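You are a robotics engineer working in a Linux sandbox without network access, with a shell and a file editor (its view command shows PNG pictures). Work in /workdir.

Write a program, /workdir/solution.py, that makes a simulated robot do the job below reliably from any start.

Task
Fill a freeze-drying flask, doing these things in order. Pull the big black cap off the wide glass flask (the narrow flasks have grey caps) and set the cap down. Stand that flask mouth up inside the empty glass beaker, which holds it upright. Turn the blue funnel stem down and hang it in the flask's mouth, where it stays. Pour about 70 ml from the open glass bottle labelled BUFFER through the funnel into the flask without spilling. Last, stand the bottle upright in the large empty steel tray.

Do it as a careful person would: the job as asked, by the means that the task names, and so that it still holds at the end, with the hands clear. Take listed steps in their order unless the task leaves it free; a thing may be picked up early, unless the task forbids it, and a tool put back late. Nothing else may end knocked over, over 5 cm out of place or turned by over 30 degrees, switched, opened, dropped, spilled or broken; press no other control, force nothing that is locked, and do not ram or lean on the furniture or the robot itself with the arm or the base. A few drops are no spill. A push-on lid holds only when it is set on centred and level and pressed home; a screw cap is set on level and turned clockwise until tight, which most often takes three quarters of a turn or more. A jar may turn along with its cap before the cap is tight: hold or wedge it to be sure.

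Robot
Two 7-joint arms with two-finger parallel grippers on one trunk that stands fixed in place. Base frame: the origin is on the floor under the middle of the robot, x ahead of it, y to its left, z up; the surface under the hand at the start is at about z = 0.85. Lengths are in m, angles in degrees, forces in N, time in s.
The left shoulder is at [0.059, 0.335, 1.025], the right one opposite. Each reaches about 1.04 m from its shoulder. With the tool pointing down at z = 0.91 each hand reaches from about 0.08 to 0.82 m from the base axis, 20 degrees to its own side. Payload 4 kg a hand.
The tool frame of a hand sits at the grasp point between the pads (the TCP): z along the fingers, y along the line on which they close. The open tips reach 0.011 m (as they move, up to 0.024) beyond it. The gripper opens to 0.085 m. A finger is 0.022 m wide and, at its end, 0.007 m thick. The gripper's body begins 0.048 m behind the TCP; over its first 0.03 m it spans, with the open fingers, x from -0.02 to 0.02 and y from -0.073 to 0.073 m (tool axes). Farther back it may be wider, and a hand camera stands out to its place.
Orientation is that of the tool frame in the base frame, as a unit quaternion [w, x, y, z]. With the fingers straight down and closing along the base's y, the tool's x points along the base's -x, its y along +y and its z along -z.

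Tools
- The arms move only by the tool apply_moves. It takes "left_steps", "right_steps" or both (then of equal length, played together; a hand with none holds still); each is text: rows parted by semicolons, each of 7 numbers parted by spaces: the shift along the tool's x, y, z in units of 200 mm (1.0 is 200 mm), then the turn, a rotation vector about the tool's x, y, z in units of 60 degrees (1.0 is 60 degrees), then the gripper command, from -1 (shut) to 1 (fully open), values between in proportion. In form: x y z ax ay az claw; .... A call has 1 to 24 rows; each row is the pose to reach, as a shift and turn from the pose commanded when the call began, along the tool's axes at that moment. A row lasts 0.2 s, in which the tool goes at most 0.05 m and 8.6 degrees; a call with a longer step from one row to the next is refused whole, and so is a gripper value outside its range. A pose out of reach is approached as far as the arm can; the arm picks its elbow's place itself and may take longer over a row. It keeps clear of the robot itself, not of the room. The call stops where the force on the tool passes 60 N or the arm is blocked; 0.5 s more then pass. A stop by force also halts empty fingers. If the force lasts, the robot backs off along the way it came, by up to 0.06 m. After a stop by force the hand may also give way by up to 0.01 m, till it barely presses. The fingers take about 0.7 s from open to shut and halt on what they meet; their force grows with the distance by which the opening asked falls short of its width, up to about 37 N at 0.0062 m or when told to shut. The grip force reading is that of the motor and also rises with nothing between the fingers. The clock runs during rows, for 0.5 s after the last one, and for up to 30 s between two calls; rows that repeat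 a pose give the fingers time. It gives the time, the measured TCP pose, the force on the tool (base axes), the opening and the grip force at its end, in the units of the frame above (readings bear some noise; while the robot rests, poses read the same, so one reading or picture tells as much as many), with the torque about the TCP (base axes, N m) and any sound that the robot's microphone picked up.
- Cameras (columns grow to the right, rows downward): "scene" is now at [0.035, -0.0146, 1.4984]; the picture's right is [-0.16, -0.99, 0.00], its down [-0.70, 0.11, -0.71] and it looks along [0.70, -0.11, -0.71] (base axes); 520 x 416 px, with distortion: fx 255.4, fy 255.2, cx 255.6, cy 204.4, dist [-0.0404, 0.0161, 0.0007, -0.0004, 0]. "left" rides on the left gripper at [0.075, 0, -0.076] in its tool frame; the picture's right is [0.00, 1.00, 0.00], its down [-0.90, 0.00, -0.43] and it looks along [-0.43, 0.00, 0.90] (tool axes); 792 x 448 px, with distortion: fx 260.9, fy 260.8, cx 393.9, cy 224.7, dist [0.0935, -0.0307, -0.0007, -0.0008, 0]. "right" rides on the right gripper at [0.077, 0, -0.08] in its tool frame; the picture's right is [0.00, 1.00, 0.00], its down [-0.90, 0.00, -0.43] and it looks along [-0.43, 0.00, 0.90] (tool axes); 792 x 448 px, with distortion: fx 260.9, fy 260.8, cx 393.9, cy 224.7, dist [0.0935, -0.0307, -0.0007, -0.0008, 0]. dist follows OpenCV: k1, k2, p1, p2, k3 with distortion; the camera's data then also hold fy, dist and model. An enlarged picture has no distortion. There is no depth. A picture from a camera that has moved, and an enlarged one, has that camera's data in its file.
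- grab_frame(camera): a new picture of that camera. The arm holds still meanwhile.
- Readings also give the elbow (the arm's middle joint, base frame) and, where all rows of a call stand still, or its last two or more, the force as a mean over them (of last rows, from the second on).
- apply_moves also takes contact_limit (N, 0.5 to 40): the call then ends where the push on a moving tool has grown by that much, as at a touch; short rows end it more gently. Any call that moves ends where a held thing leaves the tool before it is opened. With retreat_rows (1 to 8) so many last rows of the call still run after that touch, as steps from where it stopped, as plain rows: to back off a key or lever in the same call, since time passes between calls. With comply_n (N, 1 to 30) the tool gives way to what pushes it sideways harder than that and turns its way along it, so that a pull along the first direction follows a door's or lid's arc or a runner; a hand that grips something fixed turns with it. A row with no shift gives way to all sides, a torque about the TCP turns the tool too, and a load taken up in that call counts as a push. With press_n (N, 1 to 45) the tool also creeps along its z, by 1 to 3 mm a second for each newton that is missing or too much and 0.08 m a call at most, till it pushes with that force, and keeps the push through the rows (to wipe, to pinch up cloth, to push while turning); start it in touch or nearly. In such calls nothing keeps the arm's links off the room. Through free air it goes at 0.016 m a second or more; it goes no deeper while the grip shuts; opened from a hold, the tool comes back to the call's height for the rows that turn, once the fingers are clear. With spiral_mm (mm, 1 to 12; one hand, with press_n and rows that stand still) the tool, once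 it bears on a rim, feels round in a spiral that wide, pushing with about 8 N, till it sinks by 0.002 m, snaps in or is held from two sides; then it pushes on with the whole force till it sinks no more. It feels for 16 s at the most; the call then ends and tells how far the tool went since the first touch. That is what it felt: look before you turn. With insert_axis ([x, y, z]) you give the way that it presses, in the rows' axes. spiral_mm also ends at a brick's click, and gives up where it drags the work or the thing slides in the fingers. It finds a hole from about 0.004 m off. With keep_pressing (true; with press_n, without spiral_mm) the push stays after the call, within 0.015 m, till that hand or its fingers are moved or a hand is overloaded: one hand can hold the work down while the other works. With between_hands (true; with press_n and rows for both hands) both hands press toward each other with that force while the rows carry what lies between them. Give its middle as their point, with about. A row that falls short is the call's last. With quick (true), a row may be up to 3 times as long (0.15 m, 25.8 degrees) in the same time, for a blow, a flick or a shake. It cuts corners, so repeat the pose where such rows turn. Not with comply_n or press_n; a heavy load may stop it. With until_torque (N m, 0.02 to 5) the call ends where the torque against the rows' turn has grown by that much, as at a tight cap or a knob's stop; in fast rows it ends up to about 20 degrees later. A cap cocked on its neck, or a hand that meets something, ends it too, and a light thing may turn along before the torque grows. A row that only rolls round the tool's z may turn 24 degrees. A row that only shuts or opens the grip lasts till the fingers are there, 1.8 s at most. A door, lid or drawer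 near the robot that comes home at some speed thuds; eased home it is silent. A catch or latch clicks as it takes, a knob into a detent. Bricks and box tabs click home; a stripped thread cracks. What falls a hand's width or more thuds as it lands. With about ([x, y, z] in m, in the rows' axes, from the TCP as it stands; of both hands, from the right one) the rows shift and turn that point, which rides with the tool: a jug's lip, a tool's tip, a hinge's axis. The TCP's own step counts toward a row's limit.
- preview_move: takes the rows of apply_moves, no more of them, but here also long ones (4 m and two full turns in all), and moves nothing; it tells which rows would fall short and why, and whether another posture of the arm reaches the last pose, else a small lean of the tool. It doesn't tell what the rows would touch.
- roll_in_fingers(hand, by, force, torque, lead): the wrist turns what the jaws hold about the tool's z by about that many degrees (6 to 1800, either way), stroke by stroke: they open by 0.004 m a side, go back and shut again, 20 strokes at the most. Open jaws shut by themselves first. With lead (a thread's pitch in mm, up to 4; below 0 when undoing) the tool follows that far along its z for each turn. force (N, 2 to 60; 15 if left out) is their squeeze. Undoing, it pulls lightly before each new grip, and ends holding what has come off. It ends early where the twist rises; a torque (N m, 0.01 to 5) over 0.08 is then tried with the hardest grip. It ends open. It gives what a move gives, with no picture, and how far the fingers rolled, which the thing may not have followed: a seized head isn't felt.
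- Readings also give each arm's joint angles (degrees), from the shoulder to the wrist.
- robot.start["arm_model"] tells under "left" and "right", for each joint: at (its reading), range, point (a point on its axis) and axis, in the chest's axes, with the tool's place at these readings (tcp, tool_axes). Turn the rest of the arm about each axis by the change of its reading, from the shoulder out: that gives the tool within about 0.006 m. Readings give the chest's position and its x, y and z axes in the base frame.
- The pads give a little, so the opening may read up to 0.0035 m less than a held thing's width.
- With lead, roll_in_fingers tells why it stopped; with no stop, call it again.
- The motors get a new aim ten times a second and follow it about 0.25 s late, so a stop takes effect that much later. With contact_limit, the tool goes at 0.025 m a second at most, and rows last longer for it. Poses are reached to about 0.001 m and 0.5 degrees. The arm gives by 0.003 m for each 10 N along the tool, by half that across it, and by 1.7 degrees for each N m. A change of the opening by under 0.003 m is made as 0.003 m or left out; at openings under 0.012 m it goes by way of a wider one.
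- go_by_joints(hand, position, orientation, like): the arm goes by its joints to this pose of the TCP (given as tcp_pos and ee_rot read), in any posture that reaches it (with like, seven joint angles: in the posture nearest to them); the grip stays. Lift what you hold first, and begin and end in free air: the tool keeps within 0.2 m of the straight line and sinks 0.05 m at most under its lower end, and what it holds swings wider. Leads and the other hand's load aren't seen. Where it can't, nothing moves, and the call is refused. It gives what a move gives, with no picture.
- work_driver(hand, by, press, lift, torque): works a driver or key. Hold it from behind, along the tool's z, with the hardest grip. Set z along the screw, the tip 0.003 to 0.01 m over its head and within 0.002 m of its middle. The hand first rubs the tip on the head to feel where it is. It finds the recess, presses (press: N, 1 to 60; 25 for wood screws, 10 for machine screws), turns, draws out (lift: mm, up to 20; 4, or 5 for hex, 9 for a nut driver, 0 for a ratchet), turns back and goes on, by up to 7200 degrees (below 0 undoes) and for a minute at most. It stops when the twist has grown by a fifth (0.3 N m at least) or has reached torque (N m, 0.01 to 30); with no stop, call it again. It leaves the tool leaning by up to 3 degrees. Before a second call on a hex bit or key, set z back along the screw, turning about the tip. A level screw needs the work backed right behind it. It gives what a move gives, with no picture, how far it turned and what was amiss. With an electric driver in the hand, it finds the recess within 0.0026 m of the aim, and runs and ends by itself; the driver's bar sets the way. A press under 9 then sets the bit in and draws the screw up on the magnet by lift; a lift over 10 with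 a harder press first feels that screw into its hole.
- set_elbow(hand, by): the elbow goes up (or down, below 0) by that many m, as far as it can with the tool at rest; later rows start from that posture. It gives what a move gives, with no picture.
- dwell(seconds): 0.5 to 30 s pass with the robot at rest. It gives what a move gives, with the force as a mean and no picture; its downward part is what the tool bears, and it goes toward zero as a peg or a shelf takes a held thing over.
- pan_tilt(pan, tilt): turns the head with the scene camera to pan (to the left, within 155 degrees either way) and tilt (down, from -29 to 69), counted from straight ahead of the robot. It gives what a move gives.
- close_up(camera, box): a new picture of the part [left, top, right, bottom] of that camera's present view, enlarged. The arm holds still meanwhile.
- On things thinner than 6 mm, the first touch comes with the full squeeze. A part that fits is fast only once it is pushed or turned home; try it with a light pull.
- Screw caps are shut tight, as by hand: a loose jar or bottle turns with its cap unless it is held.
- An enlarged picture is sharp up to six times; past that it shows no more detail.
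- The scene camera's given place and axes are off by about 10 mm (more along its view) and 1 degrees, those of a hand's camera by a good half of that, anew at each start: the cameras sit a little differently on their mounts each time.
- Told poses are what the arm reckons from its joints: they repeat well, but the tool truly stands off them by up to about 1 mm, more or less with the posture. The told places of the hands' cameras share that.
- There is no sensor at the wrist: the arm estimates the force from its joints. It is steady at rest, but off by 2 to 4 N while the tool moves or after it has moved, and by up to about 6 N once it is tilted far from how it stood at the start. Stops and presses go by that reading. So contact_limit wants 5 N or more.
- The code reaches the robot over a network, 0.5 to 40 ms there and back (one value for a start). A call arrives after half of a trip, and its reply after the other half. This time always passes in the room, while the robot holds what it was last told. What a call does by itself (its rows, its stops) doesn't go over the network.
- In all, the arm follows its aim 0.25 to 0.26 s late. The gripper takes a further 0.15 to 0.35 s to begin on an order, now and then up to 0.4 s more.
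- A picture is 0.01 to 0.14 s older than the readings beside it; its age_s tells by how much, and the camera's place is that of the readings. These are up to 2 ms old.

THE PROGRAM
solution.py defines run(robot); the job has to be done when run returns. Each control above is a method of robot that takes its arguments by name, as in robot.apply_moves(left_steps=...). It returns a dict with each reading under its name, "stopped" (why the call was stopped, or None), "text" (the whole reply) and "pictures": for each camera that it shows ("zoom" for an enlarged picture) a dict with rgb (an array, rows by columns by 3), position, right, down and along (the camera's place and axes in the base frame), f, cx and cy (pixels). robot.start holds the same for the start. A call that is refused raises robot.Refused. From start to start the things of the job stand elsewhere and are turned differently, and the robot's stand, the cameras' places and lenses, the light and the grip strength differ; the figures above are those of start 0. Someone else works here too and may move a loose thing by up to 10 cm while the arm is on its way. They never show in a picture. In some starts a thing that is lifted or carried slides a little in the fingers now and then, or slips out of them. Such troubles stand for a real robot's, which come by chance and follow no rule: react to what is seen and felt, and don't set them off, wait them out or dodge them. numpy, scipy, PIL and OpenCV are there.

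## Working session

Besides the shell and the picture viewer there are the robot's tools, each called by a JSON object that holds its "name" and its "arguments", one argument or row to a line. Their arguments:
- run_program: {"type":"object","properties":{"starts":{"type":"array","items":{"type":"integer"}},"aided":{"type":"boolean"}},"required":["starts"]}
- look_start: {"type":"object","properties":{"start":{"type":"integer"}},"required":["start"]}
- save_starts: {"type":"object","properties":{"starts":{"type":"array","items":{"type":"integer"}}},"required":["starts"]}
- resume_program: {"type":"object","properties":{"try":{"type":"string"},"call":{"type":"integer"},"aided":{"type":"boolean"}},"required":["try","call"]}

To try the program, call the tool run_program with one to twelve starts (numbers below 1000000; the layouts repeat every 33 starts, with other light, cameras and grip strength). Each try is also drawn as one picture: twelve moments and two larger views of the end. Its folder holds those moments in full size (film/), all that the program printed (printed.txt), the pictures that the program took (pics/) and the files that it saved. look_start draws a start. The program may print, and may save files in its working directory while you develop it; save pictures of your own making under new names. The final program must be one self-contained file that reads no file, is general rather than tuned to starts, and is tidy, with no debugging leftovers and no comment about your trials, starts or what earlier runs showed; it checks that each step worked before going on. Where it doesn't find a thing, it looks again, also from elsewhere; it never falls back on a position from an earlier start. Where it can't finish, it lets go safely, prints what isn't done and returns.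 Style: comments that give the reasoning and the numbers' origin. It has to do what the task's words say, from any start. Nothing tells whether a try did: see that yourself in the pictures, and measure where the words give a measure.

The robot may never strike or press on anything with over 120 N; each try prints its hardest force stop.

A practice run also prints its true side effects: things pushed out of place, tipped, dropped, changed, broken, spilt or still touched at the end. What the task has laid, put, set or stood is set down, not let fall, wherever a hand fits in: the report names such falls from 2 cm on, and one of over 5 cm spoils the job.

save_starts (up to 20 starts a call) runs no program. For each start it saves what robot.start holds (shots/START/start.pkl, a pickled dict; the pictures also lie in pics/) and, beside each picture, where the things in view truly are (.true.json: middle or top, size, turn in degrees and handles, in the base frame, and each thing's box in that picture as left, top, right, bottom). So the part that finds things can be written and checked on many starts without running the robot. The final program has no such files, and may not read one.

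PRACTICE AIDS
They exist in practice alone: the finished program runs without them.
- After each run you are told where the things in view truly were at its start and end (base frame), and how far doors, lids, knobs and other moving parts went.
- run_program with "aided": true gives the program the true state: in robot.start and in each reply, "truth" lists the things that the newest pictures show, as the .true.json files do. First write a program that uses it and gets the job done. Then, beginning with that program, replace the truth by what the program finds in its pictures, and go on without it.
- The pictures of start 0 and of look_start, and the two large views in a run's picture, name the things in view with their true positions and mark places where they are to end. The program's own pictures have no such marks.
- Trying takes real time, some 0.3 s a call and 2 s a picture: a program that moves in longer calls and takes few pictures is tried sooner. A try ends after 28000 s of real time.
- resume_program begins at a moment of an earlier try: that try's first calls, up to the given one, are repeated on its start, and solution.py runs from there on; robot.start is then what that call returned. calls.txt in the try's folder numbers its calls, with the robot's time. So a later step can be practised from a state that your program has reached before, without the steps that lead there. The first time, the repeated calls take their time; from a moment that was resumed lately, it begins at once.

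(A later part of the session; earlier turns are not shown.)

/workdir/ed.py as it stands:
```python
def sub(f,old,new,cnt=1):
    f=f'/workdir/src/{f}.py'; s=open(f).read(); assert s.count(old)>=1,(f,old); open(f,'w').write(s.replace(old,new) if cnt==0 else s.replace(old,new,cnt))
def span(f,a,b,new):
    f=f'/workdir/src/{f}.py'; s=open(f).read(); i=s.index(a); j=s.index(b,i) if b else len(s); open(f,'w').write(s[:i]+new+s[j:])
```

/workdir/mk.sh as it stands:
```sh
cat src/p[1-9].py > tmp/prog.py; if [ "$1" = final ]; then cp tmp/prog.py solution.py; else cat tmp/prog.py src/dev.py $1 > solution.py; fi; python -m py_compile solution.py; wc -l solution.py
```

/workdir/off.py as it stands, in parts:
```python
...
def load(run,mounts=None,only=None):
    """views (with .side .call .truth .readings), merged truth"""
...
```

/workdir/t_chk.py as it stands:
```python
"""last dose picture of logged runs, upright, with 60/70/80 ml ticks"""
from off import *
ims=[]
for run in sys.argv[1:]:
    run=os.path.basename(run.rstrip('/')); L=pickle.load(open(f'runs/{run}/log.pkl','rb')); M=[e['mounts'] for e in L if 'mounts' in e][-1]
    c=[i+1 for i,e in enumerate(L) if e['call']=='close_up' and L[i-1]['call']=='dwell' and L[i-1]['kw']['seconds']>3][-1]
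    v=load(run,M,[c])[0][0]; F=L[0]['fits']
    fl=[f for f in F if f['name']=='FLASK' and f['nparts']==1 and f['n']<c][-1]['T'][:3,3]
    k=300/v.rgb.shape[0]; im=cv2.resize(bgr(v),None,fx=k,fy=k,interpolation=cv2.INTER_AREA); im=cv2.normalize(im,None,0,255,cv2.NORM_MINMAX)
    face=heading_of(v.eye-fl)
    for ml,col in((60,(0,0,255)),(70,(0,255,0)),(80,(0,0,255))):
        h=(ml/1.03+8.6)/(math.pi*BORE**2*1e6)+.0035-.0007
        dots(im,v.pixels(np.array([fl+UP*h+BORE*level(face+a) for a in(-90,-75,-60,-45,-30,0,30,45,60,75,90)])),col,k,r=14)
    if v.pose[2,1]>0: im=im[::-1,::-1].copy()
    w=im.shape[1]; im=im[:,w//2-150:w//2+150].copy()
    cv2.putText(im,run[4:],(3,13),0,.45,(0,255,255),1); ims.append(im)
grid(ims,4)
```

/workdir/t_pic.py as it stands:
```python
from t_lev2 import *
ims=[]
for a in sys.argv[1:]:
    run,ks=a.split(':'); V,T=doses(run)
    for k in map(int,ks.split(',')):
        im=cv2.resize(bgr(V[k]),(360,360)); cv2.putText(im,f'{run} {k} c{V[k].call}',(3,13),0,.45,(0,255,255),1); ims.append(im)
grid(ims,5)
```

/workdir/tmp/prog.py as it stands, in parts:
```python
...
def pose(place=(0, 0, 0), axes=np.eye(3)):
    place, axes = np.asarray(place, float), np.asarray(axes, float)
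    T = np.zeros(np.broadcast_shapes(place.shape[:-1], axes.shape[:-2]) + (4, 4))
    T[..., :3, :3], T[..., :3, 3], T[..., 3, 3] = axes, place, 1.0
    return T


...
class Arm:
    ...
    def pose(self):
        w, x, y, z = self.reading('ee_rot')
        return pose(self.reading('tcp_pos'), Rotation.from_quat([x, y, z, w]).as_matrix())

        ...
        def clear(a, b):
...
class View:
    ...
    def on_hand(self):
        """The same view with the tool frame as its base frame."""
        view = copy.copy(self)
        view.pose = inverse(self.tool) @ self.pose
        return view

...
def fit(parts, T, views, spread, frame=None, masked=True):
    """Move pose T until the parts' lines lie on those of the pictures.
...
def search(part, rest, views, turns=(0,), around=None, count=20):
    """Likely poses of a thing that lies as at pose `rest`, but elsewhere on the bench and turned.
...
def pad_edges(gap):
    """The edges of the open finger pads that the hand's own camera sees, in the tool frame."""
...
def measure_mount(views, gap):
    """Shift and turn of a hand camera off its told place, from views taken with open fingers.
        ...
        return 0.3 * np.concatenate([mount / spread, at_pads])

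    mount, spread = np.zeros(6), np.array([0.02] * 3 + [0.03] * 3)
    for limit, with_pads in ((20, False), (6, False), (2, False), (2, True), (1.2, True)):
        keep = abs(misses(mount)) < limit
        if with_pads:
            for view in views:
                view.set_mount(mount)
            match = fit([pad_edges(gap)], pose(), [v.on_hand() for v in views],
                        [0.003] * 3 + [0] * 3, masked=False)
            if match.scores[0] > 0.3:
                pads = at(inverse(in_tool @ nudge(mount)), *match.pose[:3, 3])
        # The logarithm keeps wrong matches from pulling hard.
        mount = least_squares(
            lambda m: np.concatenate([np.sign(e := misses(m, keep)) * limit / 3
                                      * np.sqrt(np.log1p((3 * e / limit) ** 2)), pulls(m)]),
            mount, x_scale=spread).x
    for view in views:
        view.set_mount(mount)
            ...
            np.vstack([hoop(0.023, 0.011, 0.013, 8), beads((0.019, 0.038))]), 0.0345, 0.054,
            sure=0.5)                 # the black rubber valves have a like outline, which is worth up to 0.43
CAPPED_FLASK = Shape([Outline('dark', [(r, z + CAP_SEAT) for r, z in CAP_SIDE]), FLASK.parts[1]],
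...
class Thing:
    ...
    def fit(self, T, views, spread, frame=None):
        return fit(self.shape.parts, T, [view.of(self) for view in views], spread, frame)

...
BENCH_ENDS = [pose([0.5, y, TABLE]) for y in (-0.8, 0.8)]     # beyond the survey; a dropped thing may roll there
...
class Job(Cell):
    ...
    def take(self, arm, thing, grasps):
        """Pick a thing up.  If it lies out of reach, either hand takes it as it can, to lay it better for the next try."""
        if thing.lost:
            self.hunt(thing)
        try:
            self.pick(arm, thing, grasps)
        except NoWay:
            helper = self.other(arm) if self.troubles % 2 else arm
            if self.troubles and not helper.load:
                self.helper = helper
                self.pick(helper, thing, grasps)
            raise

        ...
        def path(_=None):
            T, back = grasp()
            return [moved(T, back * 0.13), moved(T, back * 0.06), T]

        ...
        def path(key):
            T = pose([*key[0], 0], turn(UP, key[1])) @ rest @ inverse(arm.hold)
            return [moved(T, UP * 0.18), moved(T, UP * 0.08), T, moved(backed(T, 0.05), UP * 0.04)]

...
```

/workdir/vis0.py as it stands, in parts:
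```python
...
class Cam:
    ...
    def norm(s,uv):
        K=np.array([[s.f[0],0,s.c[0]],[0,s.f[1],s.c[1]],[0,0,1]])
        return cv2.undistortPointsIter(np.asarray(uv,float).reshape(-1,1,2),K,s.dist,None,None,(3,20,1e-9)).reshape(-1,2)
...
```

View /workdir/tmp/s.png

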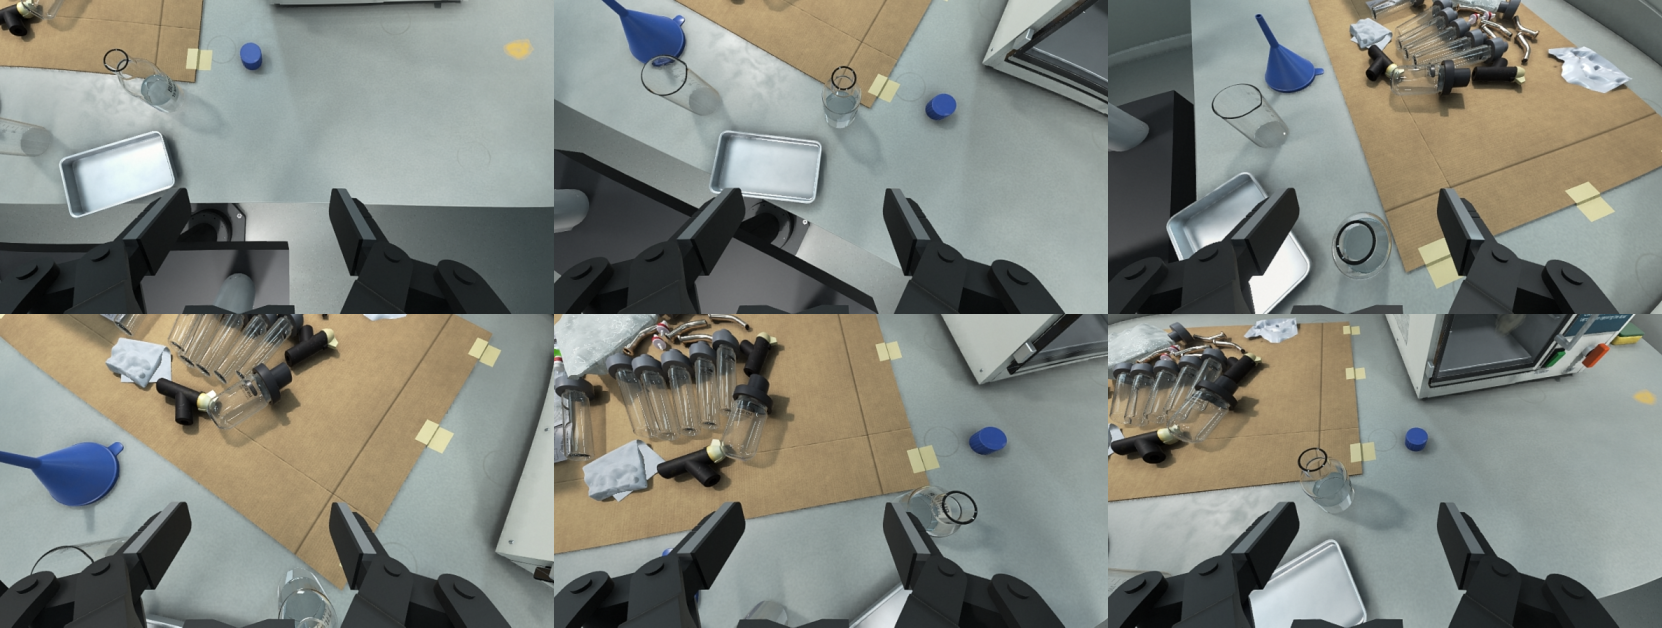

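```bash
cd /workdir; cat > tmp/e3.py <<'EOF'
import sys; sys.path.insert(0,'.')
from ed import *
sub('p3','''            match = fit([pad_edges(gap)], pose(), [v.on_hand() for v in views],
                        [0.003] * 3 + [0] * 3, masked=False)
''','''            # Along the camera's view, the marks leave its place open by up to 15 mm.
            starts = [0] if pads is not None else np.linspace(-0.015, 0.015, 7)
            match = max((fit([pad_edges(gap)], pose(in_tool[:3, 2] * along), [v.on_hand() for v in views],
                             [0.003] * 3 + [0] * 3, masked=False) for along in starts), key=lambda m: m.merit)
''')
EOF
python tmp/e3.py; cat > t_m3.py <<'EOF'
from off import *
import prog,time
_fit=prog.fit; out=[]
def ft(*a,**k):
    m=_fit(*a,**k); out.append(m); return m
prog.fit=ft
for f in sorted(glob.glob('runs/018_*/log.pkl')+glob.glob('runs/019_*/log.pkl')+glob.glob('runs/02[0145]*/log.pkl'))[int(sys.argv[1])::2]:
    run=f.split('/')[1]; L=pickle.load(open(f,'rb')); M=[e['mounts'] for e in L if 'mounts' in e][-1]
    G=[(i,e['kw']['camera']) for i,e in enumerate(L,1) if e['call']=='grab_frame'][:12]; del L
    V=load(run,None,[i for i,_ in G])[0]
    for side in('left','right'):
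        out.clear(); W=[v for v in V if v.side==side][:6]; m=prog.measure_mount(W,W[0].gap); d=m-M[side]
        sc=np.array([o.scores[0] for o in out]); b=out[int(sc[:7].argmax())]
        print(run,side[0],'sc',sc.round(2),'off',(b.pose[:3,3]*1000).round(1),'2nd',(out[-1].pose[:3,3]*1000).round(1),'diff %.1f mm %.2f deg'%(np.linalg.norm(d[:3])*1000,np.degrees(np.linalg.norm(d[3:]))),'mount',(m[:3]*1000).round(0),flush=True)
EOF
python t_m3.py 0 > tmp/m0.txt 2>&1 & sleep 2; python t_m3.py 1 > tmp/m1.txt 2>&1; wait; cat tmp/m0.txt tmp/m1.txt | wc -l; cat > t_m4.py <<'EOF'
import re,numpy as np
R=[]
for l in open('tmp/m0.txt').readlines()+open('tmp/m1.txt').readlines():
    a=[np.array(x.split(),float) for x in re.findall(r'\[([^\]]*)\]',l)]; d=float(re.search(r'diff (\S+)',l)[1]); R.append((l.strip(),a,d))
best=np.array([r[1][0][:7].max() for r in R]); last=np.array([r[1][0][-1] for r in R]); off=np.array([r[1][1] for r in R]); sec=np.array([r[1][2] for r in R]); d=np.array([r[2] for r in R])
print('best',np.percentile(best,[0,5,50,100]),'last',np.percentile(last,[0,5,50,100])); print('off sd',off.std(0),'max',abs(off).max(0),'mean',off.mean(0)); print('2nd',abs(sec).max(0)); print('diff',np.percentile(d,[50,90,99,100]))
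for r,b,o in zip(R,best,off):
    if r[2]>1.5 or b<.5 or np.linalg.norm(o)>7: print(r[0])
EOF
python t_m4.py
```

```text
142
best [0.58   0.6305 0.68   0.72  ] last [0.55  0.63  0.675 0.73 ]
off sd [1.52034017 0.81642318 1.97807475] max [5.8 2.6 9.6] mean [-0.03098592  0.28802817  0.35140845]
2nd [0.4 0.5 0.7]
diff [0.1   0.3   0.559 0.6  ]
020_start99 r sc [0.69 0.69 0.69 0.69 0.52 0.4  0.22 0.69] off [ 5.6 -1.2 -6.3] 2nd [ 0.   0.  -0.1] diff 0.1 mm 0.01 deg mount [-2. -4.  8.]
019_start26 r sc [0.22 0.22 0.41 0.41 0.68 0.68 0.67 0.68] off [-5.8  1.1  9.6] 2nd [ 0.  -0.1  0.6] diff 0.6 mm 0.11 deg mount [ 3. -4. -1.]
025_start1339 r sc [0.23 0.22 0.41 0.43 0.69 0.7  0.7  0.69] off [-5.3 -0.4  9.1] 2nd [ 0.4 -0.2  0.4] diff 0.2 mm 0.04 deg mount [10.  5.  2.]
```

```bash
cd /workdir; python show.py 025_start1342 212 270 | grep -v "settle<conf\|settle<<gen" | cut -c1-150 | awk 'NR<8 || NR>30' ; python t_pic.py 025_start1342:-4,-3,-2,-1; cp tmp/s.png tmp/a.png; python t_chk.py runs/025_*; python - <<'EOF'
import cv2,numpy as np
a=cv2.imread('/workdir/tmp/a.png')[::-1,::-1]; b=cv2.imread('/workdir/tmp/s.png'); a=a[:,-1440:]; a=cv2.resize(a,(1200,300),interpolation=cv2.INTER_AREA); cv2.imwrite('/workdir/tmp/s.png',np.vstack([b,a]))
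EOF
```

```text
   f486 BEAKER fit<settle<find [211, 212] s [0.64 0.57] c [0.7 1. ] d [-0.7  1.7 -0.3] 0.0° err 
   f491 FUNNEL fit<<genexp<see_fun [211, 212] s [0.57] c [1.2] d [-1.4 -0.8  0.8] 0.6° err 
   f492 FUNNEL fit<<genexp<see_fun [211, 212] s [0.57] c [1.2] d [-2.7 -1.8 -0.5] 3.9° err 
   f493 BOTTLE fit<<genexp<best_of [211, 212] s [0.26 0.29] c [1.  0.6] d [-0.1  0.9 -0. ] 4.6° err 
   f494 BOTTLE fit<<genexp<best_of [211, 212] s [0.61 0.42] c [1.  0.7] d [-0.1  1.1 -0.1] 0.8° err 
   f495 BOTTLE fit<<genexp<best_of [211, 212] s [0.62 0.41] c [1.  0.7] d [-0.5  2.2 -0.8] 7.2° err 
213 apply r t449 [ 0.3   -0.051  1.059] g0.0683 F [-4 -3 -2]  
242 apply r t499 [ 0.303 -0.049  1.068] g0.0683 F [-2 -3  0]  
243 dwell r t504 [ 0.303 -0.049  1.068] g0.0683 F [-2 -2  0]  
245 apply r t505 [ 0.302 -0.049  1.069] g0.0683 F [-3 -3 -1]  
246 dwell r t510 [ 0.302 -0.048  1.07 ] g0.0683 F [-3 -3 -1]  
248 apply r t511 [ 0.303 -0.048  1.072] g0.0683 F [-2 -4  0]  
249 dwell r t515 [ 0.303 -0.048  1.072] g0.0683 F [-2 -4  0]  
251 apply r t517 [ 0.304 -0.047  1.074] g0.0683 F [-2 -4  0]  
252 dwell r t525 [ 0.304 -0.047  1.075] g0.0683 F [-2 -3  0]  
254 apply r t526 [ 0.305 -0.046  1.076] g0.0683 F [ 0 -6  0]  
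255 dwell r t535 [ 0.305 -0.046  1.076] g0.0683 F [ 0 -6  0]  
257 apply r t537 [ 0.302 -0.049  1.069] g0.0683 F [-3 -3  2]  
258 apply r t542 [ 0.268 -0.077  1.079] g0.0683 F [-2 -4  0]  
259 go_by l t549 [0.3  0.56 1.22] g0.0505 F [ 1 -3 -1]  
260 apply r t549 [ 0.268 -0.077  1.097] g0.0683 F [-2 -5 -2]  
261 go_by r t553 [ 0.274 -0.049  1.131] g0.0683 F [-1 -5 -2]  
262 go_by r t555 [ 0.449 -0.242  1.093] g0.0683 F [-1 -2  0]  
263 go_by l t561 [0.138 0.39  1.508] g0.0505 F [-1 -4 -2]  
264 go_by l t564 [0.455 0.38  1.341] g0.0505 F [ 0 -3 -1]  
265 go_by l t567 [0.526 0.052 1.068] g0.0505 F [0 0 0]  
   f509 TRAY fit<settle<find [266] s [0.71 0.76] c [1. 1.] d [-1.4  0.3  0. ] 0.0° err 
   f514 BOTTLE fit<<genexp<best_of [266, 267] s [0.21 0.31] c [0.9 0.6] d [ 0.5 -2.6  0.6] 4.6° err 
   f515 BOTTLE fit<<genexp<best_of [266, 267] s [0.55 0.35] c [0.9 0.6] d [-0.7 -1.4 -0.3] 0.9° err 
   f516 BOTTLE fit<<genexp<best_of [266, 267] s [0.55 0.41] c [0.9 0.7] d [-1.5  0.4 -1.1] 8.2° err 
268 apply r t570 [ 0.448 -0.241  0.959] g0.0683 F [-2 -4  1]  
   f519 TRAY fit<settle<find [269] s [0.63 0.65] c [0.8 0.8] d [ 0.2 -0.4 -0.1] 0.0° err 
   f524 BOTTLE fit<<genexp<best_of [269, 270] s [0.28 0.46] c [1.  0.8] d [ 0.4 -1.2  0.4] 6.0° err 
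   f525 BOTTLE fit<<genexp<best_of [269, 270] s [0.48 0.49] c [1.  0.8] d [ 0.5 -1.  -0.3] 0.6° err 
   f526 BOTTLE fit<<genexp<best_of [269, 270] s [0.36 0.49] c [1.  0.9] d [-0.7  3.1 -0.6] 6.0° err 
```

View /workdir/tmp/s.png

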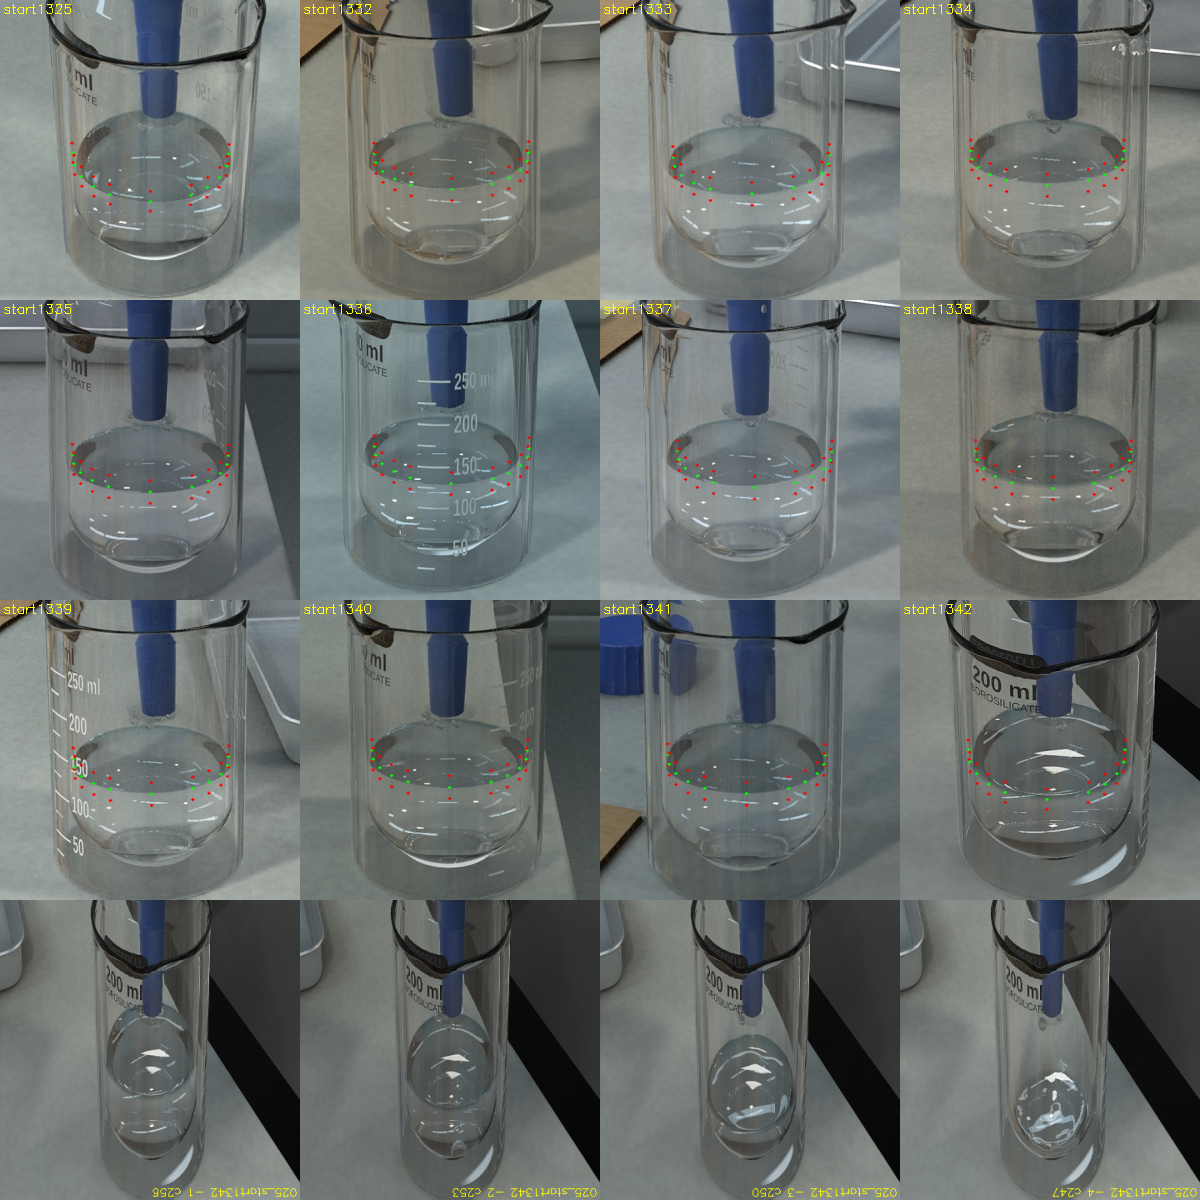

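```bash
cd /workdir
cat > tmp/e4.py <<'EOF'
import sys; sys.path.insert(0,'.')
from ed import *
sub('p4',"# the black rubber valves have a like outline, which is worth up to 0.43","# strict, since the black rubber valves have much the same outline")
sub('p6','''"""Pick a thing up.  If it lies out of reach, either hand takes it as it can, to lay it better for the next try."""''','''"""Pick a thing up.  If it lies out of reach, either hand takes it as it can, to lay it better."""''')
EOF
python tmp/e4.py; awk 'length>118{print FILENAME": "FNR": "length": "$0}' src/p*.py; sh mk.sh
```

```text
src/p5.py: 89: 119:         screens = {t: t.solid() for t in [*self.placed(), self.left.load, self.right.load] if t and len(t.shape.balls)}
src/p6.py: 166: 119:             require(steps_between(planned, path(key)[1], 0.03, 12) == 1, f'the {right.load.name} has slid in the hand')
src/p6.py: 171: 120:         free = arm.slide(moved(T, UP * (play + 0.002)), feel=6) and arm.slide(moved(T, -UP * 0.035), step=0.004, feel=5)
src/p6.py: 416: 119:         match = max((funnel.fit(T, views, [0.003, 0.003, 0.003, 5, 5, 0], pose(mouth)) for T in (funnel.pose, seated)),
1988 solution.py
```

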